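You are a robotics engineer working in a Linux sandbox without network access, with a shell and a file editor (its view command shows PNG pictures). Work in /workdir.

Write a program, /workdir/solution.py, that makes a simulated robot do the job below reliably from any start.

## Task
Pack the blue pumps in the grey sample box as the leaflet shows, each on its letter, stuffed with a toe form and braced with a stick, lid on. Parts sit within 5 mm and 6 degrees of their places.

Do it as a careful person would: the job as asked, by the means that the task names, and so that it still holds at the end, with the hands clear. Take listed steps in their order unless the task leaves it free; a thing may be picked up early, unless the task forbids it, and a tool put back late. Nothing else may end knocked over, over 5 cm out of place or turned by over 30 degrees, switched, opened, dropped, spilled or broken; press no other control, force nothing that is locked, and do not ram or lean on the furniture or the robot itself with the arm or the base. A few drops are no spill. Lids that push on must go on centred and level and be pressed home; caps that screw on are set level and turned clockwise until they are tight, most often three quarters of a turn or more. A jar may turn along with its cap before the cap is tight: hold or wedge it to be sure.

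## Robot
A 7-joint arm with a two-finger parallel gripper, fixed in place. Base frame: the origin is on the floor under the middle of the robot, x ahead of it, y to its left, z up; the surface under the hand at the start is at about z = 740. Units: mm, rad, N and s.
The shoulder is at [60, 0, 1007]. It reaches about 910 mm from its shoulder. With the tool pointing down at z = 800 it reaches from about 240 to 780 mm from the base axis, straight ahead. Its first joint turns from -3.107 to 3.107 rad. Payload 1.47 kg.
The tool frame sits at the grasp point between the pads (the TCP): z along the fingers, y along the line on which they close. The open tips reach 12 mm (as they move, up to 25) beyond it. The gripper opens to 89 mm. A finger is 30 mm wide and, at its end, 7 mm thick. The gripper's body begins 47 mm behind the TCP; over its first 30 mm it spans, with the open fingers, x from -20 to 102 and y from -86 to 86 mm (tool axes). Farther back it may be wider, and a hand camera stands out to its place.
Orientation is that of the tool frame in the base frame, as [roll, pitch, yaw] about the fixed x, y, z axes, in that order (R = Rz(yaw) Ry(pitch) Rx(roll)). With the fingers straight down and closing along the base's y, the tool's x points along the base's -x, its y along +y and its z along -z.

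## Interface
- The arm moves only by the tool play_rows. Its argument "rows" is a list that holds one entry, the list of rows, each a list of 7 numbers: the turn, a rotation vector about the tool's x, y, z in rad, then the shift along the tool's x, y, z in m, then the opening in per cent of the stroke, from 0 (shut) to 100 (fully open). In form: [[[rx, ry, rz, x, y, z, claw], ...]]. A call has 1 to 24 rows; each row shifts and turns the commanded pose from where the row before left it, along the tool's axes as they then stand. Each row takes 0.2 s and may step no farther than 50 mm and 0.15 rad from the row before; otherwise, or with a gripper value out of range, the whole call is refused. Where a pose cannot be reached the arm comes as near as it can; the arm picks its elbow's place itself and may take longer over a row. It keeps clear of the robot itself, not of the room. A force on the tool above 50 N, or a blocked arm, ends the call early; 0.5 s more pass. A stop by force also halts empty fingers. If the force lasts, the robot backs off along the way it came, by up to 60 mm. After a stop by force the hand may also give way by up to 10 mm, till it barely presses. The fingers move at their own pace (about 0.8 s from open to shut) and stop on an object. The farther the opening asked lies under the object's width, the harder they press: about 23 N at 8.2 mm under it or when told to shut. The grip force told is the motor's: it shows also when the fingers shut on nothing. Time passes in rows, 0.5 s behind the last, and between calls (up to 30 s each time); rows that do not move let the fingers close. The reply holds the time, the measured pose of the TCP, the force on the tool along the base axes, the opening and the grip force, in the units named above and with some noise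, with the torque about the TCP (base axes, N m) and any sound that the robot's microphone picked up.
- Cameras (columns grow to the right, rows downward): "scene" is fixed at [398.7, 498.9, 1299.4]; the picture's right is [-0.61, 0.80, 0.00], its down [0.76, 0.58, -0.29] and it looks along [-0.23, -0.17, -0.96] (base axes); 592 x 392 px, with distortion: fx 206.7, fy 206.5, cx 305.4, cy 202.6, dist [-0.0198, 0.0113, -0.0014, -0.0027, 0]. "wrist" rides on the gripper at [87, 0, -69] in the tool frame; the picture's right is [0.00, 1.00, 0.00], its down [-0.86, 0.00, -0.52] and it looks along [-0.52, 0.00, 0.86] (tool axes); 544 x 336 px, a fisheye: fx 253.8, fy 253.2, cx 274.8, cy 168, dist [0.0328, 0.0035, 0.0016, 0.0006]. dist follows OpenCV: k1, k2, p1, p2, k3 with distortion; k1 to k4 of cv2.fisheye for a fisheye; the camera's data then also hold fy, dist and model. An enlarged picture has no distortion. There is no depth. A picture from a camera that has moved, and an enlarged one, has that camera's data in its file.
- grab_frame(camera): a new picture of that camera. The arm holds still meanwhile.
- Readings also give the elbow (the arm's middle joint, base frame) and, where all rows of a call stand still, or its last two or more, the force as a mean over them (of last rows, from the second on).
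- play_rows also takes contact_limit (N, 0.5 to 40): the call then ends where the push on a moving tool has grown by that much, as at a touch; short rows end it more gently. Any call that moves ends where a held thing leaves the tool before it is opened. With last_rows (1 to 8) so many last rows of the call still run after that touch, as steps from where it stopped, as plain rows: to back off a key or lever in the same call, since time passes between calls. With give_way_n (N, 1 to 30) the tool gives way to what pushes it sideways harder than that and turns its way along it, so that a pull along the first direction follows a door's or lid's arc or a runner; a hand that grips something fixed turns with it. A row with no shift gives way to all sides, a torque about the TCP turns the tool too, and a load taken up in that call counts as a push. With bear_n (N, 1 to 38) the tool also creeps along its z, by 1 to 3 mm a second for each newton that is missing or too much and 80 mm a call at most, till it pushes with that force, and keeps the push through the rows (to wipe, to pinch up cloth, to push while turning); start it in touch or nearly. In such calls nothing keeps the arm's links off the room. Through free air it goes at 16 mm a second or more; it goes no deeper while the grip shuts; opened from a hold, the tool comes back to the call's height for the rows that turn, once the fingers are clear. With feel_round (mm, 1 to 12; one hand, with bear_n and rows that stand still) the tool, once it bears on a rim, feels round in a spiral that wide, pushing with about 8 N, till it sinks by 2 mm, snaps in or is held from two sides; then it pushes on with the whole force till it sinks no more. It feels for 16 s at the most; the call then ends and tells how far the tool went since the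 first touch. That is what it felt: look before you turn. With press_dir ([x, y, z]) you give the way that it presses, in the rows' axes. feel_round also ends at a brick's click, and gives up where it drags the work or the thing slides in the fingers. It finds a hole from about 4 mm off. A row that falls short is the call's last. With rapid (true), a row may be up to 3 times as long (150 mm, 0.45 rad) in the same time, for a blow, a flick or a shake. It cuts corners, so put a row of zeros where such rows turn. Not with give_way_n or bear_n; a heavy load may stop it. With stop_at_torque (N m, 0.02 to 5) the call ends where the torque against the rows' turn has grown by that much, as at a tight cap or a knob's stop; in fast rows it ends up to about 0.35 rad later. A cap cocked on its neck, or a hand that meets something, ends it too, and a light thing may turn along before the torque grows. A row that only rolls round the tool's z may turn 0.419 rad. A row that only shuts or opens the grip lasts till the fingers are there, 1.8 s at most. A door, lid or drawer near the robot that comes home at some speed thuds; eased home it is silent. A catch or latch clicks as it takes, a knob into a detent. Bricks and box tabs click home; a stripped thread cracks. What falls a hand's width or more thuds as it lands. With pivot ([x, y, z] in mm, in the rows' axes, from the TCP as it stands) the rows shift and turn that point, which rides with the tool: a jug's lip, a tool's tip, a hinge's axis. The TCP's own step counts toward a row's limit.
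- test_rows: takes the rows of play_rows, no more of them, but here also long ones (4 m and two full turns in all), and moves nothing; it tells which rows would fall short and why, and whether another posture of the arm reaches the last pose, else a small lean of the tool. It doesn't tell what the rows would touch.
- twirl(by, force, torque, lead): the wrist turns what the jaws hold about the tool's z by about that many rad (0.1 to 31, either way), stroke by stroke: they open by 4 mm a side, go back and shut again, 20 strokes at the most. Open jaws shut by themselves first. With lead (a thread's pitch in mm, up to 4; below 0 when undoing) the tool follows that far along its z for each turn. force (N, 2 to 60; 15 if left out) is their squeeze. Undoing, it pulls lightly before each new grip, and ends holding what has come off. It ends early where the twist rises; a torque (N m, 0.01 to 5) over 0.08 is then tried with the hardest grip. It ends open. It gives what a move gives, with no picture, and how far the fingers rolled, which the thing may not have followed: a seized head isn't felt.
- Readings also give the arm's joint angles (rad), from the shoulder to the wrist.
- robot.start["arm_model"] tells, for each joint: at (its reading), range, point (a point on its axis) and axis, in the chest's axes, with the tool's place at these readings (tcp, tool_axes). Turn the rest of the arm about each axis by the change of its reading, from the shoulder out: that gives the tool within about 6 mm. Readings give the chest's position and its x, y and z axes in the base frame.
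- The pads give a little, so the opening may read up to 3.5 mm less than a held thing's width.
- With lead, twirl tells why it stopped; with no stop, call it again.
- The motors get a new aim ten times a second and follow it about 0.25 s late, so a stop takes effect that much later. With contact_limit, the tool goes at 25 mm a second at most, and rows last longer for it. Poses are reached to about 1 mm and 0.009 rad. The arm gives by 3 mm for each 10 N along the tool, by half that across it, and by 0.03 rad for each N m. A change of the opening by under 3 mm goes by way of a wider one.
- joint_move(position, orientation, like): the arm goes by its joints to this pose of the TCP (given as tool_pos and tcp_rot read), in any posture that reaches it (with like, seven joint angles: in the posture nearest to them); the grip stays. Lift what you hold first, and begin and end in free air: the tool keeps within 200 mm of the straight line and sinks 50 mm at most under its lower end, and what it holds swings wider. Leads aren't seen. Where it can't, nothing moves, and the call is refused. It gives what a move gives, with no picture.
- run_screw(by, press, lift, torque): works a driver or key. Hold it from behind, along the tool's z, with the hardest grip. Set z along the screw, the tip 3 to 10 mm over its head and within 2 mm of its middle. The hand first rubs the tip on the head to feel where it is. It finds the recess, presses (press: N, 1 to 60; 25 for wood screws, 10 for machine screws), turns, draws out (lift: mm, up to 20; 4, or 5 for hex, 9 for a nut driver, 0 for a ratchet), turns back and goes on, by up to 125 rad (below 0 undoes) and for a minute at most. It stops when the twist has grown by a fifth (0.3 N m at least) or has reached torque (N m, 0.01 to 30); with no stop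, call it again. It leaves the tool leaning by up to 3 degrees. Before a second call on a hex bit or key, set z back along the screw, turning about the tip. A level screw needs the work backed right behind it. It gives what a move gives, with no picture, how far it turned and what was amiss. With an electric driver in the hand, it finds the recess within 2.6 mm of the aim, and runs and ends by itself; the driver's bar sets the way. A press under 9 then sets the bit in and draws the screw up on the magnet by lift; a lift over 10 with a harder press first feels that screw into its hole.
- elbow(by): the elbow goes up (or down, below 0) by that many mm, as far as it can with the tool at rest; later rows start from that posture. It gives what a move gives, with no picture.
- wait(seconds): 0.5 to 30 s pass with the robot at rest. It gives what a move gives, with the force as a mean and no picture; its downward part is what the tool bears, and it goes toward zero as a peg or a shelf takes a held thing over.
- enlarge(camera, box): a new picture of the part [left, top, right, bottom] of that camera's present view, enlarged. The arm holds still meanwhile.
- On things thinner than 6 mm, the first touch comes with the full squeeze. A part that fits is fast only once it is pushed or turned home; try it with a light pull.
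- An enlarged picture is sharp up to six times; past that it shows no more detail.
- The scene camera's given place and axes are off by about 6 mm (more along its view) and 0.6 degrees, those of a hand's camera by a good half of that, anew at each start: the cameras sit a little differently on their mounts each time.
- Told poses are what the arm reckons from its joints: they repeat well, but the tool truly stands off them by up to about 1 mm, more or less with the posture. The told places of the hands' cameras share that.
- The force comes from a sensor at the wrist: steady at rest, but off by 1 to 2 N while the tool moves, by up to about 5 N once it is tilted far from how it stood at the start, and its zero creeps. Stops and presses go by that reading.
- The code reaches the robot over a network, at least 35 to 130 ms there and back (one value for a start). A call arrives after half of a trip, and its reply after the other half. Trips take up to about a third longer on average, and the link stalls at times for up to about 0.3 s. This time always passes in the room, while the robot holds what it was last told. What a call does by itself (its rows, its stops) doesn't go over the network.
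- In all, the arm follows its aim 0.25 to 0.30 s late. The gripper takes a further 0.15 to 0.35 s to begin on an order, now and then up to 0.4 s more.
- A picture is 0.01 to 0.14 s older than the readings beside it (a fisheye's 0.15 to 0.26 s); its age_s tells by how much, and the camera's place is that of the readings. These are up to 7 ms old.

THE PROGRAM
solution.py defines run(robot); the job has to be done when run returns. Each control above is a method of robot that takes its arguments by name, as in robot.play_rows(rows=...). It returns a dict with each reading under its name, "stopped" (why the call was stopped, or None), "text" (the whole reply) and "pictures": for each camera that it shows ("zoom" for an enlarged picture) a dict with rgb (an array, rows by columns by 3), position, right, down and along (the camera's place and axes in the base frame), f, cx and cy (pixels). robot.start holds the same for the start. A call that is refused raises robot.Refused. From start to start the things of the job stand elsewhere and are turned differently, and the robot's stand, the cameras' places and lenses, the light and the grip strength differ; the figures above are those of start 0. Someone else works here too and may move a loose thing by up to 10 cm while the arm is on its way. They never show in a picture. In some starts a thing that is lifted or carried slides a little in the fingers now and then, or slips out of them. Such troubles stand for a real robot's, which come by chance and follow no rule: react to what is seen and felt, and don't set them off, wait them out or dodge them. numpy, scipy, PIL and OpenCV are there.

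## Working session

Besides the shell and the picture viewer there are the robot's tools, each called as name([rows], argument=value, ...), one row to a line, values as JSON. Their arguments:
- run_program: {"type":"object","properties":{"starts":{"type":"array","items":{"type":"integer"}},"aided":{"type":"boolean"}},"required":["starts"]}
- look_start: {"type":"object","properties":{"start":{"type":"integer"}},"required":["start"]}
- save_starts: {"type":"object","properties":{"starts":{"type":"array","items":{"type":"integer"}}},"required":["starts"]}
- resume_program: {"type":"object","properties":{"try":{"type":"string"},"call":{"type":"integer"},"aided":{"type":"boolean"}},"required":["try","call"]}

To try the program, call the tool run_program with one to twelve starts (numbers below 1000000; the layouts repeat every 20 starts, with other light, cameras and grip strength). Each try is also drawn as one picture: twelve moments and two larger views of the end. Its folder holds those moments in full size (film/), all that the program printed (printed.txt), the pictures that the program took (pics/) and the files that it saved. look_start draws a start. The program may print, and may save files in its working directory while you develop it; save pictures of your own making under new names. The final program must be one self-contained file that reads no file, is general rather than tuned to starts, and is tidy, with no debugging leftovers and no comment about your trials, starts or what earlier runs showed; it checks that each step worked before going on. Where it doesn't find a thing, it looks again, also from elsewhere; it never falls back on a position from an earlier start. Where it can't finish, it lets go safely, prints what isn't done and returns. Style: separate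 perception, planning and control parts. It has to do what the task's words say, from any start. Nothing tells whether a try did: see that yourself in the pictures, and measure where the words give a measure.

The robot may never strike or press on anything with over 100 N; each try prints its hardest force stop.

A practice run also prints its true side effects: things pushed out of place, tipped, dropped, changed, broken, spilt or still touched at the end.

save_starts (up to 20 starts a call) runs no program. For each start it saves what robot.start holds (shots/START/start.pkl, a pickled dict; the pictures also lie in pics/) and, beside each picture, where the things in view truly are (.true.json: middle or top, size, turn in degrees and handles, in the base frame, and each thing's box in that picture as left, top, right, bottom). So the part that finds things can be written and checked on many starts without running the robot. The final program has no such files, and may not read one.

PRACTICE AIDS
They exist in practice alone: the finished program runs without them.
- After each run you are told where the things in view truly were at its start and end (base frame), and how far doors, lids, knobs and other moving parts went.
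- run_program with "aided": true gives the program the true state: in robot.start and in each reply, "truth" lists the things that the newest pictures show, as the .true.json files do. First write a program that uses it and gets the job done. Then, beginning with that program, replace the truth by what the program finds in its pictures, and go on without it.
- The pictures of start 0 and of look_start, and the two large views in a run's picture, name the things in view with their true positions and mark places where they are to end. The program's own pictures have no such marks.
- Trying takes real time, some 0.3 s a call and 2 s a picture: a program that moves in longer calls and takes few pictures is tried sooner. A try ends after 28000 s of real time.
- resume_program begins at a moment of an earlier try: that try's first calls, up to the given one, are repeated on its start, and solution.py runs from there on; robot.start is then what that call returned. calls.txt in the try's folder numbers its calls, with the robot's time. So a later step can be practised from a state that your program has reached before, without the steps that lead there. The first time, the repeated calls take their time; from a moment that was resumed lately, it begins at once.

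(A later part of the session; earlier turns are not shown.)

```bash
cd /workdir && cat dev/src/25_parts.py dev/src/60_control.py
```

```text
TABLE = 740.0
SHOULDER = np.array([60.0, 0.0, 1007.0])
MIRROR = np.diag([1.0, -1.0, 1.0, 1.0])
HALF_TURN = turn(z=np.pi)

# The box's frame: origin under its middle, x toward the pockets, y toward the left pump.
BOX_LENGTH, BOX_WIDTH, BOX_HEIGHT, CARD = 316.0, 184.0, 94.0, 2.0
BAY_MIDDLE, BAY_END, SHOE_LANE = -23.0, 110.0, 45.5
POCKET_X, POCKET_Y, POCKET_TOP, POCKET_FLOOR = 133.0, 42.0, 61.0, 51.0
LID_LENGTH, LID_WIDTH, LID_HEIGHT = 325.0, 193.0, 32.0


def box_pieces():
    length, width = BOX_LENGTH - 2 * CARD, BOX_WIDTH - 2 * CARD
    pieces = sheet([centred(BOX_LENGTH, BOX_WIDTH, 0), centred(BOX_LENGTH, BOX_WIDTH, BOX_HEIGHT),
                    centred(length, width, BOX_HEIGHT), centred(length, width, CARD)],
                   ["charcoal", "rim", "lining"], closed=True)
    pieces += fan(centred(length, width, CARD), "floor")
    pieces += sheet([[(BAY_END, y, z) for y in (-width / 2, 0, width / 2)]
                     for z in (CARD, POCKET_TOP)], "lining")
    stations = np.array([0, 4, 12, 24, 36, 55, 75, 95, 115, 130, 145, 160, 175, 190, 210, 241.0])
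    left = [2.5, 13.2, 21.1, 24.7, 26.1, 23, 20.6, 18.9, 17.1, 23.4, 27.5, 30.4, 29.4, 26.1, 16.9, 1]
    right = [3, 13.3, 21.5, 25.1, 26.4, 23.5, 20.8, 21.2, 23.5, 31.7, 37.4, 40.7, 39.5, 35.2, 23.2, 1.6]
    sole = sheet([np.c_[stations - 120.5, edge, np.full(len(stations), CARD + 0.1)]
                  for edge in (left, np.negative(right))], "print")
    pieces += moved(sole, shift(BAY_MIDDLE, SHOE_LANE))
    pieces += moved(sole, shift(BAY_MIDDLE, -SHOE_LANE) @ HALF_TURN @ MIRROR)
    for side in (1, -1):
        mouth, floor = (centred(36, 58, z, POCKET_X, side * POCKET_Y) for z in (POCKET_TOP, POCKET_FLOOR))
        top = rectangle(BAY_END, length / 2, *sorted((0, side * width / 2)), POCKET_TOP)
        pieces += sheet([top, mouth, floor], ["floor", "lining"], closed=True) + fan(floor, "floor")
    return pieces


def box_solids():
    x, y = BOX_LENGTH / 2, BOX_WIDTH / 2
    return [(-x, x, y - CARD, y, 0, BOX_HEIGHT), (-x, x, -y, CARD - y, 0, BOX_HEIGHT),
            (x - CARD, x, -y, y, 0, BOX_HEIGHT), (-x, CARD - x, -y, y, 0, BOX_HEIGHT),
            (BAY_END, x, -y, y, 0, POCKET_TOP), (-x, x, -y, y, 0, CARD)]


# The box as it looks with the lid's shadow in it.
SHADED_BOX = Shape(tube([centred(BOX_LENGTH, BOX_WIDTH, z) for z in (0, BOX_HEIGHT)], "slate", "hand"))

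DIVIDER_SOLIDS = [(-129.5, 129.5, -1.3, 1.3, 0, 70), (126.9, 129.5, -27.7, -1.3, 0, 70),
                  (-129.5, -126.9, 1.3, 27.7, 0, 70)]

# The left pump, toe toward +x.  Sole: x, left edge, right edge, height.
SOLE = np.array([
    (-116, 7.5, 7.3, 42), (-111, 18.2, 17.9, 41.7), (-100, 23.3, 24, 42.1), (-85, 27, 25.1, 41.8),
    (-70, 24.7, 24.9, 40.6), (-55, 22.4, 21.7, 37.8), (-42, 20.8, 21.3, 33.5), (-26, 19.4, 21.6, 27.2),
    (-10, 17.6, 22.6, 20.3), (4, 19.4, 29, 15.7), (20, 27.5, 36.1, 10.8), (36, 30.8, 41.1, 7.1),
    (55, 28.2, 40.5, 5.5), (74, 25.1, 33.8, 5.1)])
# Heel cup from the back to the front: its foot, its bulge and its rim.
CUP = np.array([
    [(-121.2, 0, 39.1), (-124.8, 0, 59.9), (-117.6, 0, 82)],
    [(-116, 16, 39.6), (-118.8, 17.5, 61), (-113.8, 16, 81.6)],
    [(-102.8, 25.4, 39.8), (-104.8, 27.2, 57), (-104.1, 25, 78.9)],
    [(-84.9, 28.6, 42), (-85.4, 30.2, 55.1), (-85.9, 29.7, 70)],
    [(-64.3, 25.7, 36.4), (-64.7, 27.4, 47.2), (-65.1, 26.8, 56.6)],
    [(-45.5, 23.4, 32.2), (-46.4, 23.6, 37.2), (-46.3, 23.5, 36.7)]])
# Arches of the vamp: x at the sole and on top, left and right edge, lowest and highest z, fullness.
VAMP = [(7.1, 49.9, 23.3, 32.6, 13, 37.8, 0.84), (32.1, 56.8, 30.5, 39.8, 2.6, 36.3, 0.69),
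        (46.7, 65.5, 31.3, 41.4, 1.1, 32.9, 0.85), (69.9, 75.9, 27, 35.7, 0.8, 29, 0.86),
        (87.3, 90.5, 18.8, 25.4, 0.6, 23.2, 0.89), (106.9, 110.3, 8.4, 11.4, 0.8, 15.5, 0.85),
        (121.5, 121.9, 0.9, 1.4, 3.5, 10.6, 0.79)]
PUMP_SOLIDS = [(-121, -45, -26, 26, 0, 41), (-124, -104, -26, 26, 41, 82), (-104, -55, 23.5, 29.5, 41, 72),
               (-104, -55, -29.5, -23.5, 41, 72), (-45, 10, -24, 21, 8, 30), (10, 80, -40, 30, 0, 36),
               (80, 122, -18, 14, 0, 23)]


def arch(count, fullness):
    """Sideways and upward shares of the points of a rounded arch, and their angles."""
    angle = np.linspace(0, np.pi, count)
    return (np.sign(np.cos(angle)) * np.abs(np.cos(angle)) ** fullness,
            np.sin(angle).clip(0) ** fullness, angle)


def ring(count):
    angle = np.linspace(0, 2 * np.pi, count, endpoint=False)
    return np.cos(angle), np.sin(angle)


def pump_pieces():
    x, left, right, height = SOLE.T
    left, right = np.c_[x, left, height], np.c_[x, -right, height]
    pieces = sheet([left - 4.5 * UP, left, right, right - 4.5 * UP, left - 4.5 * UP], "black")
    foot, bulge, rim = np.concatenate([CUP[:0:-1] * (1, -1, 1), CUP]).transpose(1, 0, 2)
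    wall = 2.5 * unit(np.c_[np.maximum(rim[:, 0], -92) - rim[:, 0], -rim[:, 1], np.zeros(len(rim))])
    pieces += sheet([foot, bulge, rim - 2 * UP, rim, rim + wall, bulge + wall, foot + wall + 4 * UP],
                    ["black"] * 2 + ["blue"] * 4)
    arches = []
    for x_low, x_high, left, right, low, high, fullness in VAMP:
        across, up, angle = arch(13, fullness)
        flare = 0 if arches else 7.7 * np.sin(2 * angle)
        arches.append(np.c_[x_low + (x_high - x_low) * up,
                            (left - right + (left + right) * across) / 2 + flare, low + (high - low) * up])
    lining = [a + 2 * unit(((0, a[:, 1].mean(), a[:, 2].min()) - a) * (0, 1, 0.8)) for a in arches[:4]]
    pieces += sheet([*lining[::-1], *arches], ["black"] * 3 + ["blue"] * 7) + fan(lining[3], "black")
    cos, sin = ring(16)
    pieces += fan(np.c_[10.9 + 12.1 * cos, -4.1 + 12.1 * sin, 14.2 - 3.6 * cos], "white")
    cos, sin = ring(8)
    return pieces + tube([np.c_[x + r * cos, r * sin, np.full(8, z)] for x, r, z in
                          ((-93, 11.4, 0), (-93, 13.4, 18), (-95.7, 19.1, 37))], "blue")


FORM_SOLIDS = [(-30, -10, -9, 9, 12, 30), (-11, 12, -24, 24, 0, 24), (12, 22, -21, 21, 0, 19), (22, 31, -15, 15, 0, 11)]


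def form_pieces():
    """The toe form, nose toward +x, with the fork at its back."""
    across, up, _ = arch(11, 0.9)
    sections = zip(np.linspace(-11.2, 31.5, 5), (24.3, 24.2, 21.5, 17, 10.1), (25, 23.7, 19.7, 14.9, 9.2))
    rings = [np.c_[np.full(11, x), w * across, h * up] for x, w, h in sections]
    pieces = tube(rings[::-1], "pulp", "shade") + block(-30, -11.2, -5, 5, 12.5, 16, "shade", "lining")
    for side in (1, -1):
        pieces += block(-30, -10, *sorted((side * 5, side * 9)), 12.5, 30.5, "shade", "pulp")
    return pieces


STICK_LENGTH = 150.0


def stick_pieces(length=STICK_LENGTH):
    cos, sin = ring(12)
    return tube([np.c_[np.full(12, x), 3.5 * cos, 3.5 * sin] for x in (-length / 2, length / 2)], "cane")


def sachet_pieces():
    def outline(inset, z):
        x, y = 25 - inset, 15 - inset
        half = np.array([(x, y - 3, z), (x - 3, y, z), (3 - x, y, z), (-x, y - 3, z)])
        return np.concatenate([half, half * (-1, -1, 1)])

    rings = [outline(2.5, 0), outline(0, 4), outline(0, 13), outline(2.5, 16)]
    band = [[(x, y, z) for y, z in ((-14.6, 13.7), (-12.5, 16.1), (12.5, 16.1), (14.6, 13.7))] for x in (-7, 7)]
    return tube(rings, "white") + sheet(band, "band")


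REST_SOLIDS = [(-85.5, 85.5, -38, 38, 0, 3.6), (45, 55, -38, 38, 3.6, 15), (-55, -45, -38, 38, 3.6, 15)]
NOTCHES = [shift(0, y, 19) for y in (22, -22)]

# The work place's frame: origin on the table's front edge, in its middle, x toward the wall.
TABLE_DEPTH, TABLE_SIDE = 498.5, 466.0
SHELF = (349.2, TABLE_DEPTH, -225, 225, 69, 80)
LEAFLET = shift(351.5, 0, 80) @ turn(y=np.arctan2(145, 287))


def station_pieces():
    def slab(y0, y1, colour):
        return fan(rectangle(0, TABLE_DEPTH, y0, y1, 0), colour)

    return (slab(-TABLE_SIDE, TABLE_SIDE, "table") + slab(TABLE_SIDE, 560, "steel")
            + slab(-560, -TABLE_SIDE, "green") + block(*SHELF, "wood")
            + fan(rectangle(-90, 0, -TABLE_SIDE, TABLE_SIDE, 0), "ground")
            + moved(fan([(0, -210, 0), (0, 210, 0), (0, 210, 321), (0, -210, 321)], "paper"), LEAFLET))


def blocks(solids, colour, top=None):
    return [piece for solid in solids for piece in block(*solid, colour, top)]


class Solids:
    """Blocks, each as the pose of its middle and its half sizes."""

    def __init__(self, frames, halves):
        self.frames, self.halves = frames, halves

    @classmethod
    def within(cls, bounds):
        """From bounds that are given as x0, x1, y0, y1, z0, z1."""
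        bounds = np.reshape(bounds, (-1, 3, 2)).astype(float)
        return cls(np.array([shift(*middle) for middle in bounds.mean(axis=2)]),
                   (bounds[..., 1] - bounds[..., 0]) / 2)

    def at(self, pose):
        return Solids(pose @ self.frames, self.halves)

    def __add__(self, other):
        return Solids(np.concatenate([self.frames, other.frames]), np.concatenate([self.halves, other.halves]))

    def lowest(self):
        return np.min(self.frames[:, 2, 3] - np.sum(np.abs(self.frames[:, 2, :3]) * self.halves, axis=1))

    def clearance(self, body, poses):
        """The least gap, by separating axes, to another set of blocks that is taken through poses."""
        moving = (np.asarray(poses)[:, None] @ body.frames).reshape(-1, 4, 4)
        sizes = np.tile(body.halves, (len(poses), 1))
        offsets = np.einsum("fij,mfi->mfj", self.frames[:, :3, :3], moving[:, None, :3, 3] - self.frames[:, :3, 3])
        rough = np.max(np.abs(offsets) - self.halves, axis=2) - np.linalg.norm(sizes, axis=1)[:, None]
        m, f = np.nonzero(rough < 40)
        t, a, b = offsets[m, f], self.halves[f], sizes[m]
        r = self.frames[f, :3, :3].transpose(0, 2, 1) @ moving[m, :3, :3]
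        s = np.abs(r)
        one, two = [1, 2, 0], [2, 0, 1]
        crossed = (np.abs(t[:, two, None] * r[:, one] - t[:, one, None] * r[:, two])
                   - a[:, one, None] * s[:, two] - a[:, two, None] * s[:, one]
                   - b[:, None, one] * s[:, :, two] - b[:, None, two] * s[:, :, one])
        crossed = np.where(s < 0.995, crossed / np.sqrt(1 - np.minimum(s, 0.995) ** 2), -np.inf)
        gaps = np.c_[np.abs(t) - a - np.einsum("nij,nj->ni", s, b),
                     np.abs(np.einsum("ni,nij->nj", t, r)) - b - np.einsum("ni,nij->nj", a, s),
                     crossed.reshape(-1, 9)]
        return gaps.max(axis=1).min(initial=40.0)


class Part:
    """A thing of the job: what it looks like, the room that it takes, and where it is."""

    def __init__(self, name, pieces, bounds=None, twofold=False, resting=np.eye(4)):
        self.name, self.shape, self.twofold, self.resting = name, Shape(pieces), twofold, resting
        self.solids = Solids.within(np.c_[self.shape.low, self.shape.high] if bounds is None else bounds)
        self.symmetries = [np.eye(4), HALF_TURN] if twofold else [np.eye(4)]
        self.pose = self.host = self.twin = None
        self.legible, self.fallen = np.ones(6), False

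    def nearest(self, pose, other):
        """Of the poses in which the part looks as in `pose`, the one most like `other`."""
        return min((pose @ symmetry for symmetry in self.symmetries), key=lambda p: gap(p, other)[1])


class Kit:
    """All the things of the job.

    `load` is the one in the hand, `hold` its pose there, and `first_hold` that pose as it was gripped.
    """

    def __init__(self):
        x0, x1, y0, y1, z0, z1 = SHELF
        self.station = Part("table", station_pieces(), [
            (0, TABLE_DEPTH, -TABLE_SIDE, TABLE_SIDE, -40, 0), (TABLE_DEPTH - 3, 600, -900, 900, 0, 900),
            (x0 - 3, x1, y0 - 3, y1 + 3, z0 - 3, z1 + 3),
            (-160, TABLE_DEPTH, TABLE_SIDE + 10, 900, -40, 5), (-160, TABLE_DEPTH, -900, -TABLE_SIDE - 10, -40, 5)])
        self.station.solids += Solids.within([-6, 200, -216, 216, 0, 327]).at(LEAFLET)
        self.box = Part("box", box_pieces(), box_solids())
        self.divider = Part("divider", blocks(DIVIDER_SOLIDS, "kraft", "cut"), DIVIDER_SOLIDS, True)
        mirrored = [(x0, x1, -y1, -y0, z0, z1) for x0, x1, y0, y1, z0, z1 in PUMP_SOLIDS]
        self.pumps = [Part("left pump", pump_pieces(), PUMP_SOLIDS),
                      Part("right pump", moved(pump_pieces(), MIRROR), mirrored)]
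        self.forms = [Part("toe form", form_pieces(), FORM_SOLIDS) for _ in range(2)]
        self.rest = Part("stick rest", blocks(REST_SOLIDS, "wood"), REST_SOLIDS, True)
        self.sticks = [Part("stick", stick_pieces(), twofold=True, resting=shift(z=3.5)) for _ in range(2)]
        self.carton = Part("carton", block(-25.6, 25.6, -14.7, 14.7, 0.2, 23.8, "red"), twofold=True)
        self.sachet = Part("sachet", sachet_pieces(), twofold=True)
        self.lid = Part("lid", block(-LID_LENGTH / 2, LID_LENGTH / 2, -LID_WIDTH / 2, LID_WIDTH / 2,
                                     0, LID_HEIGHT, "charcoal", "slate"), twofold=True)
        # Of the lid in the hand, the camera sees only one end; that tells little but how it sags.
        self.lid.legible = np.array([0.1, 1, 0.15, 1, 0.005, 0.3])
        # A small thing's distance is hard to see, and it only ever slides along the fingers.
        self.carton.legible = self.sachet.legible = np.array([0.03, 1, 1, 1, 0.4, 1])
        for one, other in (self.pumps, self.forms, self.sticks):
            one.twin, other.twin = other, one
        self.parts = [self.station, self.box, self.lid, self.divider, *self.pumps, self.rest,
                      *self.sticks, self.carton, self.sachet, *self.forms]
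        self.load = self.hold = self.first_hold = None

    def take(self, part, hold):
        self.load, self.hold, self.first_hold, part.host = part, hold, hold, None

    def put(self, host, pose):
        self.move(self.load, pose)
        self.load.host, self.load = host, None

    def riders(self, part):
        """The parts that were packed into this one."""
        packed = [other for other in self.parts if other.host is part]
        return packed + [inner for other in packed for inner in self.riders(other)]

    def known(self, *but):
        """The parts whose place is known, but for some and what is packed into those."""
        left_out = [*but, *(rider for part in but if part for rider in self.riders(part))]
        return [part for part in self.parts if part.pose is not None and part not in left_out]

    def move(self, part, pose):
        for rider in self.riders(part):
            rider.pose = pose @ inverse(part.pose) @ rider.pose
        part.pose = pose


FULL_OPENING = 88.9


def finger_reach(opening):
    """How far the finger tips reach past the tool's origin."""
    return np.sqrt(55.0 ** 2 - (opening / 2 - 9) ** 2) - 30.0


def hand_bounds(opening):
    """Blocks that hold the fingers, the gripper and last its camera, in the tool's frame."""
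    tip, inner = finger_reach(opening), opening / 2
    finger = [(-15.5, 15.5, inner, inner + 7, tip - 39, tip)]
    for half, thickness, low, high in ((7.5, 14, 11, 41), (12, 19, 41, 46), (14, 26, 46, 52),
                                       (16, 33, 52, 59), (19, 44, 59, 64), (19, 52, 64, tip + 77)):
        finger.append((-half, half, inner, min(inner + thickness, 86), tip - high, tip - low))
    mirrored = [(x0, x1, -y1, -y0, z0, z1) for x0, x1, y0, y1, z0, z1 in finger]
    return finger + mirrored + [(-20, 40, -52, 52, -77, -47), (-40, 40, -60, 60, -150, -77),
                                (-48, 48, -48, 48, -300, -150), (40, 104, -22, 22, -110, -52)]


def fingertip_pieces():
    """The ends of the fully open fingers, which serve to find how the camera sits."""
    x, z = np.array([(-15.5, -26.8), (-15.5, 10.5), (-13.7, 12.2), (13.7, 12.2), (15.5, 10.5), (15.5, -26.8)]).T
    finger = tube([np.c_[x, np.full(6, y), z] for y in (44.9, 51.6)], "hand")
    finger += block(-7.4, 7.4, 51.6, 58.6, -34, 1.3, "hand")
    return finger + moved(finger, MIRROR)


# ======================================================================================
# Control
# ======================================================================================


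class Arm:
    """Moves the tool through poses and keeps the latest readings."""

    def __init__(self, robot):
        self.robot = robot
        self.claw = 100.0
        self._note(robot.start)

    def _note(self, reply):
        self.pose = shift(*reply["tool_pos"])
        self.pose[:3, :3] = Rotation.from_euler("xyz", reply["tcp_rot"]).as_matrix()
        self.force = np.array(reply["ft_force"], float)
        self.opening = float(np.clip(reply["gripper_width"], 0, FULL_OPENING))
        self.joints = np.array(reply["joint angles"], float)
        self.stopped = reply["stopped"]
        self.reply = reply

    def _rows(self, poses, step):
        rows, here = [], self.pose
        for pose in poses:
            distance, angle = gap(here, pose)
            count = int(np.ceil(max(distance / step, angle / min(0.145, step / 100)) - 0.02))
            for there in [blend(here, pose, (k + 1) / count) for k in range(count)]:
                between = inverse(here) @ there
                rows.append([*rotation_vector(between), *between[:3, 3] / 1000, self.claw])
                here = there
        return rows

    def _play(self, rows, **options):
        self._note(self.robot.play_rows(rows=[np.array(rows, float).tolist()], **options))

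    def follow(self, poses, step=48.0, **options):
        """Goes through the poses in rows of at most `step` mm; tells whether nothing stopped it."""
        rows = self._rows(poses, step)
        for part in np.array_split(rows + [[0] * 6 + [self.claw]], len(rows) // 24 + 1) if rows else ():
            self._play(part, **options)
            if self.stopped:
                return False
        distance, angle = gap(self.pose, poses[-1])
        if distance > 7 or angle > 0.06:
            raise Trouble("the arm falls short")
        return True

    def wipe(self, goal, force):
        """Builds up a downward push on what the tool touches, keeps it on the way to the goal, and draws back."""
        rows = [[0] * 6 + [self.claw]] * 6 + self._rows([goal], max(6, gap(self.pose, goal)[0] / 17))
        self._play(rows, bear_n=force, press_dir=(-self.pose[2, :3]).tolist())
        self._play(self._rows([self.pose @ shift(z=-35)], 7))

    def set_opening(self, opening):
        claw = float(np.clip(100 * opening / FULL_OPENING, 0, 100))
        if claw != self.claw:
            self.claw = claw
            self._play([[0] * 6 + [claw]] * 2)

    def picture(self):
        return self.robot.grab_frame(camera="wrist")["pictures"]["wrist"]

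    def raise_elbow(self):
        """Brings the elbow back up if it has drifted to one side."""
        if abs(self.joints[2]) > 0.6:
            self._note(self.robot.elbow(by=300))

    def wound_up(self):
        """Whether the first and the third joint have turned far against each other."""
        return abs(self.joints[2]) > rad(80)

    def pose_at(self, joints):
        """Where the tool is, roughly, at these joint angles."""
        model = self.robot.start["arm_model"]
        pose, tool = shift(z=SHOULDER[2]), shift(*model["tcp"])
        tool[:3, :3] = Rotation.from_matrix(np.transpose(model["tool_axes"])).as_matrix()
        for angle, at, point, axis in zip(joints, model["at"], model["point"], model["axis"]):
            pose = pose @ about(point, turn(*unit(axis) * (angle - at)))
        return pose @ tool

    def swing(self, goal, posture):
        """Goes to a pose by the joints, into the posture nearest to this one."""
        angles = Rotation.from_matrix(goal[:3, :3]).as_euler("xyz")
        try:
            self._note(self.robot.joint_move(position=goal[:3, 3].tolist(), orientation=angles.tolist(),
                                             like=posture.tolist()))
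        except self.robot.Refused as refusal:
            raise Trouble(f"the arm cannot swing there ({refusal})") from None
```

```bash
cd /workdir && sed -n 112,195p dev/src/50_planning.py; cat dev/t_shade.py; cat dev/log.py; cat dev/s.sh; cat dev/r.py
```

```text
    return [from_polar(a + (b - a) * (k + 1) / count) for k in range(count)]


def route(station, body, start, goal, sag):
    """A sweep whose ends have straight ways to the two poses.

    It stays well clear of the furniture, and of loose things wherever they may have been moved,
    even if the load sags by `sag` in the fingers.
    """
    layer = Solids.within([-40, TABLE_DEPTH, -900, 900, 0, BOX_HEIGHT + 10 + sag - WIDE_BERTH])
    fixed = room([station]) + layer.at(station.pose)

    def ends(pose):
        needed = min(WIDE_BERTH, fixed.clearance(body, [pose])) - 1
        for offset in itertools.product((0, -90, -180, -280), (0, 90, -90), (0, 26, 60, 130)):
            end = shift(*station.pose[:3, :3] @ offset) @ pose
            leg = straight(pose, end)
            if (max(map(strain, leg)) <= strain(pose) + 4 and fixed.clearance(body, [end]) >= WIDE_BERTH
                    and fixed.clearance(body, leg) >= needed):
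                yield np.linalg.norm(offset), end

    pairs = sorted(itertools.product(ends(start), ends(goal)), key=lambda pair: pair[0][0] + pair[1][0])
    for (_, first), (_, last) in pairs:
        way = sweep(first, last)
        if min(map(spare_reach, way)) > 3 and fixed.clearance(body, way) >= WIDE_BERTH - 1:
            return [first, *way]
    raise Trouble("there is no clear way")


def aloft(body, pose):
    """The pose, raised until the hand and its load are at the travelling height."""
    return raised(pose, max(0, SAFE_HEIGHT - body.at(pose).lowest()))


def way_out(obstacles, body, first):
    """Poses that lead from close work up to the travelling height, and how clear they stay."""
    enough = min(8, obstacles.clearance(body, [first]) - 1)
    options = []
    for distance, bearing in [(0, 0), *itertools.product((35, 70, 110), np.arange(8) * np.pi / 4)]:
        aside = shift(distance * np.cos(bearing), distance * np.sin(bearing)) @ first
        way = [first, aside, aloft(body, aside)]
        margin = obstacles.clearance(body, straight(first, aside) + straight(aside, way[2]))
        margin = min(margin, 12 - strain(aside), 12 - strain(way[2]))
        if margin >= enough:
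            return way, margin
        options.append((margin - distance / 30, len(options), way, margin))
    return max(options)[2:]


def awkwardness(obstacles, body, poses):
    """Zero for roomy poses within easy reach, and UNFIT or more for those that cannot be taken."""
    clearance, effort = obstacles.clearance(body, poses), max(map(strain, poses))
    return max(0, 12 - clearance) + effort + UNFIT * (clearance < 3 or effort > 8)


def about(point, rotation):
    """The pose that turns about an axis through this point."""
    return shift(*point) @ rotation @ shift(*np.negative(point))


class Task:
    """How a part is gripped, and how it gets to its seat in the part that takes it, its host.

    `grips` are (cost, tool pose in the part's frame).  `lead_in` lists the part's poses in the
    host's frame, from the one at which it is last looked at to the one at which it is let go.
    `openings` are those before the grip, in it and after it.  The lead-in ends at a push of `push`,
    and may end `slack` short.  A part that cannot be gripped where it lies is dragged by one of its
    `handholds` (x, y, height of the tips, direction, width) or, failing that, by one of its `tops`.
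    """

    def __init__(self, part, host, seat, grips, openings, lead_in):
        self.part, self.host, self.seat, self.grips = part, host, seat, grips
        self.opening, self.width, self.release = openings
        self.lead_in = lead_in
        self.turns = [(0, symmetry) for symmetry in part.symmetries]
        self.standoff, self.postures, self.guides = 32, [], [host]
        self.push, self.slack, self.graze, self.tolerance = 3, 5, 0, 4.2
        self.handholds, self.tops = [], []
        self.hold, self.misses = None, 0

    def fills(self, opening):
        """Whether shut fingers that stand this far apart can have the part between them."""
        return max(0.5 * self.width, self.width - 4) < opening < self.width + 2.5

exec(open('/workdir/dev/r.py').read())
import collections
def B(a,b,mark=True):
    s=Shape(tube([centred(BOX_LENGTH,BOX_WIDTH,z) for z in (0,BOX_HEIGHT)],a,b))
    if not mark: s.marked=s.marked&False
    return s
VAR={'now':B('slate','hand'),'black':B('black','black'),'blacksil':B('black','black',False),'charsil':B('charcoal','hand',False)}
R=collections.defaultdict(list); rng=np.random.default_rng(0)
for f in sorted(glob.glob('/workdir/runs/0[34][0-9]*/data.pkl')):
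    if f.split('/')[-2][:3] not in('034','036','039','042'): continue
    D=pickle.load(open(f,'rb')); n=0
    for i,e in enumerate(D):
        if e['load']!=2: continue
        k,E,v=state(e); t=tr(e,'sample box')
        if not t or np.hypot(*(np.array(t[0]['centre'][:2])-k.box.pose[:2,3]))>6 or np.linalg.norm(carry(k.lid.pose,(0,0,0))[:2]-k.box.pose[:2,3])>60: continue
        n+=1
        if n>3: break
        k.move(k.lid,v.tool@k.hold); offs=[np.eye(4)]+[shift(d*np.cos(a),d*np.sin(a))@turn(z=rng.uniform(-.08,.08)) for a,d in zip(rng.uniform(0,7,2),rng.uniform(30,70,2))]
        for name,s in VAR.items():
            for j,o in enumerate(offs):
                p=k.box.pose@o; g=fit([v],Guess(s,p,lying(k.box.shape,3)),E.scene(k.box)); d,a=gap(g.pose,p)
                R[name,j>0].append((g.support,g.colour,g.merit,d,g.seen))
for key,v in R.items(): print(key,len(v),*(f'{n}{np.percentile(np.array(v)[:,j],[0,5,50,95,100]).round(2)}' for j,n in enumerate(('sup','col','mer','d'))))
# ---- dev logging (monkeypatch)
exec(open('/workdir/dev/aid.py').read())
import pickle,traceback,time as _t
class LG: f=None; P=None; T=None; D=[]; depth=0; n=0
def log(*a):
    LG.f.write(f"[{LG.P.arm.reply['time']:.0f}|{LG.n}] "+' '.join(map(str,a))+'\n'); LG.f.flush()
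def terr(part,pose=None):
    pose=part.pose if pose is None else pose
    c=[q for q in LG.T.parts if q.name==part.name and q.pose is not None]
    if not c or pose is None: return '-'
    q=min(c,key=lambda q:gap(q.pose,pose)[0]); e=min((inverse(q.pose@s)@pose for s in part.symmetries),key=lambda e:abs(heading(e)))
    return f"({e[0,3]:.1f},{e[1,3]:.1f},{e[2,3]:.1f},{np.degrees(heading(e)):.1f}|t{np.degrees(tilt(pose)):.0f}/{q.truth.get('tilt')})"
_note=Arm._note
NAMES={'divider':'box divider','left pump':'left blue pump','right pump':'right blue pump','toe form':'pulp toe form','stick':'shoe stick','carton':'heel tip carton','sachet':'drying sachet','lid':'sample box lid'}
LG.rel=None; LG.W={}
def watch(arm,T):
    k=LG.P.kit; held=None
    if k.load:
        c=carry(arm.pose@k.hold,k.load.shape.middle); C=[t for t in T if t['name']==NAMES[k.load.name]]
        if C:
            held=min(C,key=lambda t:np.linalg.norm(c-t['centre'])); rel=carry(inverse(arm.pose),held['centre'])
            if LG.rel is not None and np.linalg.norm(rel-LG.rel)>2.5: log('  SLIDE',k.load.name,rel-LG.rel,'at',carry(inverse(k.station.pose),held['centre']).round(),'tilt',held.get('tilt'))
            LG.rel=rel
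    else: LG.rel=None
    for t in T:
        if t is held or sum(u['name']==t['name'] for u in T)>1 or t['name'] in('pulp toe form','shoe stick'): LG.W.pop(t['name'],0); continue
        o=LG.W.get(t['name']); c=np.array(t['centre'],float); LG.W[t['name']]=c
        if o is not None and np.linalg.norm(c-o)>8: log('  MOVED',t['name'],c-o,'tilt',t.get('tilt'))
def note(s,r):
    _note(s,r); LG.n+=1
    if LG.P and 'truth' in r: watch(s,r['truth'])
    if s.stopped and LG.P: log('  STOP',s.stopped[11:58],'F',s.force,'w',s.opening)
def picture(s):
    r=LG.r=s.robot.grab_frame(camera='wrist'); LG.n+=1
    if 'truth' in r:
        for p in LG.T.parts[1:]:
            if sum(t['name']==getattr(p,'truth',{}).get('name') for t in r['truth'])==2: p.pose=None
        take_truth(LG.T,r['truth'])
    return r['pictures']['wrist']
Arm._note=note; Arm.picture=picture
_fo=Arm.follow
def fo(s,poses,step=48.0,**o):
    r=_fo(s,poses,step,**o); d,a=gap(s.pose,poses[-1])
    if r and (d>2.5 or a>.02) and 'bear_n' not in o: log(f'  short {d:.1f} {a:.3f} q',np.degrees(s.joints).round().astype(int))
    return r
Arm.follow=fo
_so=Arm.set_opening
def so(s,o):
    _so(s,o)
    if o==0: log('  shut',s.opening)
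Arm.set_opening=so
_look=Packer.look
def look(s):
    v=_look(s); k=s.kit
    LG.D.append(dict(pic=LG.r['pictures']['wrist'],tool=s.arm.pose.copy(),opening=s.arm.opening,truth=LG.r.get('truth'),n=LG.n,poses=[p.pose for p in k.parts],hosts=[k.parts.index(p.host) if p.host else None for p in k.parts],load=k.parts.index(k.load) if k.load else None,hold=k.hold,mount=s.eye.mount,tone=s.eye.tone))
    return v
Packer.look=look
_fit=fit
def fit(views,guess,others):
    g=_fit(views,guess,others); LG.G.append(g); return g
LG.G=[]
def wrap_eye(name):
    f=getattr(Eye,name)
    def g(s,*a,**k):
        LG.G=[]; h=s.kit.hold; x=''; r=f(s,*a,**k); p=s.kit.load if name=='refit_load' else s.kit.lid if name=='find_lid_on_box' else a[0]
        b=max(LG.G,key=lambda g:g.merit)
        if name=='refit_load': x=f'dh {(s.kit.hold[:3,3]-h[:3,3])} {np.degrees(rotation_vector(s.kit.hold@inverse(h)))}'
        if name=='still_there': x='fit'+terr(p,b.pose)
        if len(LG.D)>6 or not r: log(f'  #{len(LG.D)-1}',name[:5],p.name,'OK' if r else 'FAIL',f'm{b.merit:.2f} n{b.seen:.0f} c{b.colour:.2f}',terr(p),x)
        return r
    setattr(Eye,name,g)
for n_ in ('find_near','locate','track','refit_load','still_there','find_lid_on_box'): wrap_eye(n_)
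def wrap_job(name,after=None):
    f=getattr(Packer,name)
    def g(s,*a,**k):
        t=a[0] if a and isinstance(a[0],Task) else None
        if not after: log(name.upper(),t.part.name if t else '')
        try: return f(s,*a,**k)
        finally:
            if after: log(name.upper(),after(s,t))
    setattr(Packer,name,g)
def true_misfit(s,t):
    def tr(p):
        c=[q for q in LG.T.parts if q.name==p.name and q.pose is not None]
        return min(c,key=lambda q:gap(q.pose,p.pose)[0]).pose if c else p.pose
    seat=tr(t.host)@t.seat; e=inverse(seat)@t.part.nearest(tr(t.part),seat); m=inverse(t.host.pose@t.seat)@t.part.nearest(t.part.pose,t.host.pose@t.seat)
    return f'{t.part.name} est {m[:3,3]} {np.degrees(heading(m)):.1f} true {e[:3,3]} {np.degrees(heading(e)):.1f}'
for n_ in ('drag','fetch','deliver','press_lid','turn_box','nudge_lid','take_back','review','give_up','put_back'): wrap_job(n_)
wrap_job('seated',true_misfit)
wrap_job('survey',lambda s,t:' '.join(p.name[:7]+terr(p).split('|')[0] for p in s.kit.parts[1:]))
_init=Packer.__init__
def init(s,r): _init(s,r); LG.P=s
Packer.__init__=init
_run=run
def run(robot):
    global print
    LG.f=open('log.txt','w'); LG.T=Kit(); LG.D=[]; LG.n=-1; LG.P=None
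    print=lambda *a: log('PRINT',' '.join(map(str,a))[:90])
    try: _run(robot)
    except Exception: log('CRASH',traceback.format_exc()[-900:])
    finally:
        log('END cpu',round(_t.process_time())); pickle.dump(LG.D,open('data.pkl','wb'))
_uw=Packer.unwind
def uw(s,g):
    q=np.degrees(s.arm.joints).round().astype(int); r=_uw(s,g)
    if r: log('UNWIND',q,'->',np.degrees(s.arm.joints).round().astype(int))
    return r
Packer.unwind=uw
_tv=Packer.travel
def tv(s,g):
    _tv(s,g)
    if abs(s.arm.joints[2])>.6: log('  q',np.degrees(s.arm.joints).round().astype(int),'r',round(to_polar(g)[1]))
Packer.travel=tv
#!/bin/bash
# summary of a batch: dev/s.sh 023
for d in /workdir/runs/$1_*; do echo "== $(basename $d)"; grep -E "PRINT|FAIL|CRASH|Error|NUDGE|UNWIND|PUT_BACK|TURN_BOX|TAKE_BACK|GIVE" $d/log.txt | sed -E 's/Once more: //; s/PRINT //; s/: the force on the tool.*/ force/; s/; the comm.*//; s/  +/ /g' | cut -c1-${2:-100} | head -${3:-12}; done
"replay helpers for logged runs"
exec(open('/workdir/dev/off.py').read()); exec(open('/workdir/dev/aid.py').read())
def rload(name): return pickle.load(open(glob.glob(f'/workdir/runs/{name}*/data.pkl')[0],'rb'))
def state(e):
    k=Kit()
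    for p,T,h in zip(k.parts,e['poses'],e['hosts']): p.pose=T; p.host=None if h is None else k.parts[h]
    if e['load'] is not None: k.take(k.parts[e['load']],e['hold'])
    E=Eye(k); E.mount=e['mount']; E.tone=e['tone']
    return k,E,E.view(e['pic'],e['tool'],e['opening'])
def tr(e,name): return [t for t in e['truth'] if t['name']==name]
```

```bash
cd /workdir && sed -n 1,330p dev/src/30_vision.py
```

```text
# ======================================================================================
# Perception: cameras and model fitting
# ======================================================================================

# Brightness and two colour differences; the colour differences count more, since shade
# changes them less.
OPPONENT = np.array([[1 / 3, 1 / 3, 1 / 3], [1.6, -1.6, 0.0], [-0.8, -0.8, 1.6]], np.float32)
MOUNT_SPREAD = np.array([4.0, 4.0, 6.0, 0.007, 0.007, 0.007])
FINGERTIPS = Shape(fingertip_pieces())
LONG_STICK = Shape(stick_pieces(STICK_LENGTH + 180))


def tint(rgb):
    """Logarithms of the brightness and of two colour ratios; shade changes only the first."""
    logs = np.log(np.asarray(rgb, np.float32) + 15)
    return logs @ np.array([[1 / 3, 1, -0.5], [1 / 3, -1, -0.5], [1 / 3, 0, 1]], np.float32)


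TINTS = tint(PALETTE)
TINT_SPREADS = np.hypot((0.25, 0.022, 0.034), 0.3 * (TINTS - tint(COLOURS["floor"])) * (0.6, 1, 1))


def likeness(tints, colours):
    """From 0 to 1, how well tints agree with colours of the palette."""
    misfit = np.sum(((tints - TINTS[colours]) / TINT_SPREADS[colours]) ** 2, axis=-1)
    return (1 / (1 + (misfit / 4) ** 2)).astype(np.float32)


class View:
    """One picture with its camera."""

    def __init__(self, picture, mount=np.zeros(6), tool=np.eye(4), opening=FULL_OPENING, tone=1.0):
        self.rgb, self.tool = np.asarray(picture["rgb"]), tool
        self.told = shift(*picture["position"])
        axes = np.array([picture["right"], picture["down"], picture["along"]], float).T
        self.told[:3, :3] = Rotation.from_matrix(axes).as_matrix()
        self.focal = np.array([picture["f"], picture.get("fy", picture["f"])], float)
        self.centre = np.array([picture["cx"], picture["cy"]], float) - 0.5
        self.fisheye = picture["dist"] if picture.get("model") == "fisheye" else None
        self.size = np.array(self.rgb.shape[1::-1])
        self.hand = [(Shape(blocks(hand_bounds(opening)[:-3], "hand")), tool)]
        self.remount(mount)
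        self.retone(tone)

    def retone(self, tone):
        toned = (self.rgb * tone).astype(np.float32)
        self.cues = cv2.GaussianBlur(toned, (0, 0), 0.7) @ OPPONENT.T
        self.tints = tint(cv2.GaussianBlur(toned, (0, 0), 1.0))

    def remount(self, mount):
        self.pose = self.told @ motion(mount)
        self.origin = self.pose[:3, 3]

    def _bend(self, angle):
        square = angle * angle
        k1, k2, k3, k4 = self.fisheye
        return 1 + square * (k1 + square * (k2 + square * (k3 + square * k4)))

    def pixels_of(self, local):
        """Pixels of points that are given in the camera's own axes."""
        if self.fisheye is None:
            flat = local[..., :2] / np.maximum(local[..., 2:], 1e-3)
        else:
            radius = np.linalg.norm(local[..., :2], axis=-1, keepdims=True) + 1e-9
            angle = np.arctan2(radius, local[..., 2:])
            flat = local[..., :2] / radius * angle * self._bend(angle)
        return flat * self.focal + self.centre

    def project(self, points):
        return self.pixels_of((np.asarray(points, float) - self.origin) @ self.pose[:3, :3])

    def rays(self, pixels):
        flat = (np.asarray(pixels, float) - self.centre) / self.focal
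        if self.fisheye is None:
            local = np.concatenate([flat, np.ones_like(flat[..., :1])], axis=-1)
        else:
            bent = np.linalg.norm(flat, axis=-1, keepdims=True) + 1e-9
            angle = bent
            for _ in range(8):
                angle = bent / self._bend(angle)
            local = np.concatenate([flat / bent * np.sin(angle), np.cos(angle)], axis=-1)
        return unit(local) @ self.pose[:3, :3].T

    def shows(self, pixels, margin=3):
        inside = np.all((pixels > margin) & (pixels < self.size - 1 - margin), axis=-1)
        if self.fisheye is not None:
            inside &= np.linalg.norm(pixels - self.centre, axis=-1) < 0.49 * self.size[0]
        return inside

    def lattice(self, step):
        """Evenly spaced pixels, in rows and columns."""
        return np.stack(np.meshgrid(*(np.arange(step / 2, n, step) for n in self.size)), axis=-1)

    def read(self, pixels, image=None):
        """The picture's values at a two-dimensional array of pixels."""
        pixels = np.clip(pixels, -1e4, 1e4).astype(np.float32)
        return cv2.remap(self.cues if image is None else image, pixels[..., 0], pixels[..., 1],
                         cv2.INTER_LINEAR, borderMode=cv2.BORDER_REPLICATE)


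def cast(origin, rays, scene):
    """Depth, colour and number of the first of the scene's (shape, pose) that each ray meets."""
    depth = np.full(len(rays), np.inf)
    colour = np.full(len(rays), COLOUR_INDEX["table"])
    owner = np.full(len(rays), -1)
    for number, (shape, pose) in enumerate(scene):
        eye = (origin - pose[:3, 3]) @ pose[:3, :3]
        local = rays @ pose[:3, :3]
        reach = shape.middle - eye
        near = np.flatnonzero(reach @ reach - np.maximum(local @ reach, 0) ** 2 < shape.radius ** 2)
        if not len(near):
            continue
        a, b, c = (shape.triangles - eye).transpose(1, 0, 2)
        volume = np.sum(a * np.cross(b, c), axis=1)
        walls = [np.cross(p, q).T * np.sign(volume) for p, q in ((a, b), (b, c), (c, a))]
        for part in np.array_split(near, 1 + len(near) * len(volume) // 400000):
            u, v, w = (local[part] @ wall for wall in walls)
            with np.errstate(divide="ignore", invalid="ignore"):
                hits = np.where((u >= 0) & (v >= 0) & (w > 0), np.abs(volume) / (u + v + w), np.inf)
            first = hits.argmin(axis=1)
            found = hits[np.arange(len(part)), first]
            closer = found < depth[part]
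            part = part[closer]
            depth[part], colour[part], owner[part] = found[closer], shape.colours[first[closer]], number
    return depth, colour, owner


class Outline:
    """Points on the edges of a shape that one view should show, and the steps found near them."""

    def __init__(self, view, shape, pose, others, reach, count=260):
        self.view = view
        a, b, left, right = shape.corners[shape.edges.T]
        eye = carry(inverse(pose), view.origin)
        across = np.cross(a - eye, b - eye)
        folds = np.sum(across * (left - eye), axis=1) * np.sum(across * (right - eye), axis=1) > 0
        facing = unit(np.cross(b - a, left - a))
        hollow = np.sum(facing * unit(right - a), axis=1) * np.sign(np.sum(facing * (eye - a), axis=1))
        edges = np.flatnonzero(folds | (shape.marked & (hollow < 0.02)))
        lengths = np.linalg.norm(np.cross(unit(a - eye), unit(b - eye)), axis=1)[edges]
        ends = np.cumsum(lengths)
        spacing = max(ends[-1] / (2.5 * count), 3 / view.focal[0])
        stations = np.arange(spacing / 2, ends[-1], spacing)
        slot = np.searchsorted(ends, stations)
        self.edges, self.shares = edges[slot], ((ends[slot] - stations) / lengths[slot])[:, None]
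        along = (b - a)[self.edges]
        self.points = a[self.edges] + along * self.shares
        world = carry(pose, self.points)
        self.pixels = view.project(world)
        tangents = unit(view.project(carry(pose, self.points + 0.2 * unit(along))) - self.pixels)
        self.normals = tangents @ np.array([[0.0, 1.0], [-1.0, 0.0]])
        self.depths = np.linalg.norm(world - view.origin, axis=1)
        self._keep(view.shows(self.pixels))
        self.scene = [(shape, pose), *others]
        self._keep(cast(view.origin, view.rays(self.pixels), self.scene)[0] > self.depths - 1.0)
        self._predict_steps()
        self._measure_steps(reach)

    def _keep(self, chosen):
        for name in ("edges", "shares", "points", "pixels", "normals", "depths"):
            setattr(self, name, getattr(self, name)[chosen])

    def _predict_steps(self):
        """Drops points next to something in front, and notes the colours to either side."""
        view = self.view
        sides = self.pixels + np.array([-3.5, -1.0, 1.0, 3.5])[:, None, None] * self.normals
        depth, colour, owner = (values.reshape(4, -1) for values in
                                cast(view.origin, view.rays(sides.reshape(-1, 2)), self.scene))
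        clear = ~np.any((owner > 0) & (depth < self.depths - 4), axis=0)
        clear &= np.any(owner[1:3] == 0, axis=0)
        self._keep(clear)
        self.steps = (PALETTE[colour[2]] - PALETTE[colour[1]])[clear] @ OPPONENT.T
        self.plain = np.linalg.norm(self.steps, axis=1) < 18

    def _measure_steps(self, reach):
        """For each point, how well the picture shows its step at each offset across the edge."""
        self.scales = self.view.focal[0] / self.depths
        self.strength = np.zeros((0, 3))
        self.offsets = np.arange(-1.0, 2.0)
        if not len(self.points):
            return
        half = int(np.clip(reach * np.median(self.scales), 3, 90))
        self.offsets = np.arange(-half, half + 1.0)
        line = self.pixels[:, None] + np.arange(-half - 1, half + 2)[:, None] * self.normals[:, None]
        tangents = self.normals[:, None, ::-1] * (1, -1)
        profile = sum(self.view.read(line + k * tangents) for k in (-1.5, 0, 1.5)) / 3
        slope = profile[:, 2:] - profile[:, :-2]
        expected = np.linalg.norm(self.steps, axis=1, keepdims=True)
        signed = np.einsum("nkc,nc->nk", slope, unit(self.steps))
        signed *= np.clip(signed / (np.linalg.norm(slope, axis=2) + 1e-6) / 0.6, 0, 1)
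        response = np.where(self.plain[:, None], np.linalg.norm(slope, axis=2), signed.clip(0))
        response *= self.view.shows(line[:, 1:-1], 1)
        self.strength = response ** 2 / (response ** 2 + (6 + 0.07 * expected) ** 2)
        self.response = response
        self.weights = np.where(self.plain, 0.4, 1.0)

    def match(self, width):
        """Each point's offset in pixels to its best step within about this width, and its worth."""
        if not len(self.points):
            return np.zeros(0), np.zeros(0)
        low, mid, high = self.response[:, :-2], self.response[:, 1:-1], self.response[:, 2:]
        spread = np.maximum(width * self.scales, 1.2)[:, None]
        worth = self.strength[:, 1:-1] * ((mid >= low) & (mid > high))
        best = np.argmax(worth * np.exp(-0.5 * (self.offsets[1:-1] / spread) ** 2), axis=1)
        low, mid, high, worth = (v[np.arange(len(best)), best] for v in (low, mid, high, worth))
        fine = np.clip(0.5 * (low - high) / np.minimum(low - 2 * mid + high, -1e-6), -0.5, 0.5)
        return self.offsets[1:-1][best] + fine, worth * (worth > 0.2)

    def colouring(self):
        """How well the shape's visible faces have their colours, pixel by pixel."""
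        low, high = self.pixels.min(axis=0), self.pixels.max(axis=0)
        pixels = np.random.default_rng(0).uniform(low, high, (400, 2))
        pixels = pixels[self.view.shows(pixels)]
        _, colours, owners = cast(self.view.origin, self.view.rays(pixels), self.scene)
        return likeness(self.view.read(pixels[None], self.view.tints)[0], colours)[owners == 0]

    def hits(self):
        """From 0 to 1, how well each point lies on an edge."""
        offset, worth = self.match(1.0)
        return worth * np.exp(-0.5 * (offset / np.maximum(1.1 * self.scales, 1.0)) ** 2)

    def slide(self, pose, mount=np.eye(4)):
        """How far, in pixels across their edges, the points lie from where they were laid out."""
        local = carry(inverse(self.view.pose @ mount) @ pose, self.points)
        return np.sum((self.view.pixels_of(local) - self.pixels) * self.normals, axis=1)


class Guess:
    """A shape at a supposed pose, which a fit may move about `pivot` by roughly `spread`.

    The pose of a shape that rides with the tool is given in the tool's frame.
    """

    def __init__(self, shape, pose, spread, pivot=None, rides=False):
        self.shape, self.start, self.spread, self.rides = shape, pose, np.array(spread, float), rides
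        self.pivot = shift(*pose[:3, 3]) if pivot is None else pivot
        self.step = np.zeros(6)
        self.seen = self.support = self.colour = 0.0

    def moved_by(self, step):
        return self.pivot @ motion(step * self.spread) @ inverse(self.pivot) @ self.start

    @property
    def pose(self):
        return self.moved_by(self.step)

    @property
    def merit(self):
        """The share of the outline that lies on edges, less if little shows or its colours are wrong.

        The colours of what rides with the tool do not count, as it is in the hand's shade.
        """
        return self.support * self.seen / (self.seen + 8) * (1 if self.rides else min(1, self.colour / 0.25))

    def placed(self, view, nudge=0.0):
        pose = self.moved_by(self.step + nudge)
        return view.tool @ pose if self.rides else pose

    def slopes(self, outline):
        """Pixels that each point of an outline slides for a unit step."""
        return np.stack([outline.slide(self.placed(outline.view, 0.01 * k)) for k in np.eye(6)], 1) / 0.01


def outlines(views, guesses, others, reach):
    """(guess's number, outline) for each guess in each view that shows some of it."""
    found = []
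    for view in views:
        placed = [(guess.shape, guess.placed(view)) for guess in guesses]
        for k, guess in enumerate(guesses):
            around = placed[:k] + placed[k + 1:] + list(others) + view.hand
            if guess.shape is FINGERTIPS:
                around = []
            outline = Outline(view, *placed[k], around, reach)
            if len(outline.points) > 5:
                found.append((k, outline))
    return found


def best_step(seen, slopes, tries=1500):
    """The step, within about two units, that lays the outlines' points on their strongest edges."""
    random = np.random.default_rng(0)
    leaders = np.zeros((1, 6))
    for scatter, slack in ((1.0, 2.0), (0.35, 1.2), (0.12, 0.7)):
        steps = leaders[np.arange(tries) % len(leaders)] + scatter * random.normal(size=(tries, 6))
        steps[:len(leaders)] = leaders
        gain = np.zeros(tries)
        for outline, slope in zip(seen, slopes):
            blur = max(slack * np.median(outline.scales), 0.8)
            kernel = np.exp(-0.5 * (np.arange(-12, 13) / blur) ** 2)
            padded = np.pad(outline.strength, ((0, 0), (13, 13)))
            soft = np.max([w * padded[:, k:k + len(outline.offsets) + 2] for k, w in enumerate(kernel)], axis=0)
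            slots = np.clip(np.rint(steps @ slope.T) - outline.offsets[0] + 1, 0, soft.shape[1] - 1).astype(int)
            gain += soft[np.arange(len(soft)), slots] @ outline.weights
        gain *= 1 - 0.004 * np.sum(steps ** 2, axis=1)
        leaders = steps[np.argsort(-gain)[:12]]
    return leaders[0]


def settle(views, guesses, others, widths, mount=None):
    """Moves the guesses onto the edges near them; with `mount`, also refits the camera's seat."""
    for width in widths:
        seen = outlines(views, guesses, others, 2.5 * width)
        if not seen:
            break
        rows, offsets, worths, noises, reaches = [], [], [], [], []
        for k, outline in seen:
            row = np.zeros((len(outline.points), len(guesses) + 1, 6))
            row[:, k] = guesses[k].slopes(outline)
            if mount is not None:
                row[:, -1] = mount_slopes(outline, guesses[k].placed(outline.view))
            offset, worth = outline.match(width)
            rows.append(row.reshape(len(row), -1))
            offsets.append(offset)
            worths.append(worth * outline.weights * min(1, 60 / len(row)))
            noises.append(np.hypot(0.4, 0.4 * outline.scales))
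            reaches.append(np.maximum(0.7 * width * outline.scales, 0.9))
        rows, offsets, worths, noises, reaches = map(np.concatenate, (rows, offsets, worths, noises, reaches))
        so_far = np.concatenate([guess.step for guess in guesses]
                                + [np.zeros(6) if mount is None else mount / MOUNT_SPREAD])
        step = np.zeros(len(so_far))
        for _ in range(8):
            weights = worths / (noises * (1 + ((offsets - rows @ step) / reaches) ** 2)) ** 2
            step = np.linalg.solve(rows.T @ (rows * weights[:, None]) + np.eye(len(step)),
                                   rows.T @ (weights * offsets) - so_far)
        for guess, change in zip(guesses, step.reshape(-1, 6)):
            guess.step = guess.step + change
        if mount is not None:
            mount = mount + step[-6:] * MOUNT_SPREAD
            for view in views:
                view.remount(mount)
```

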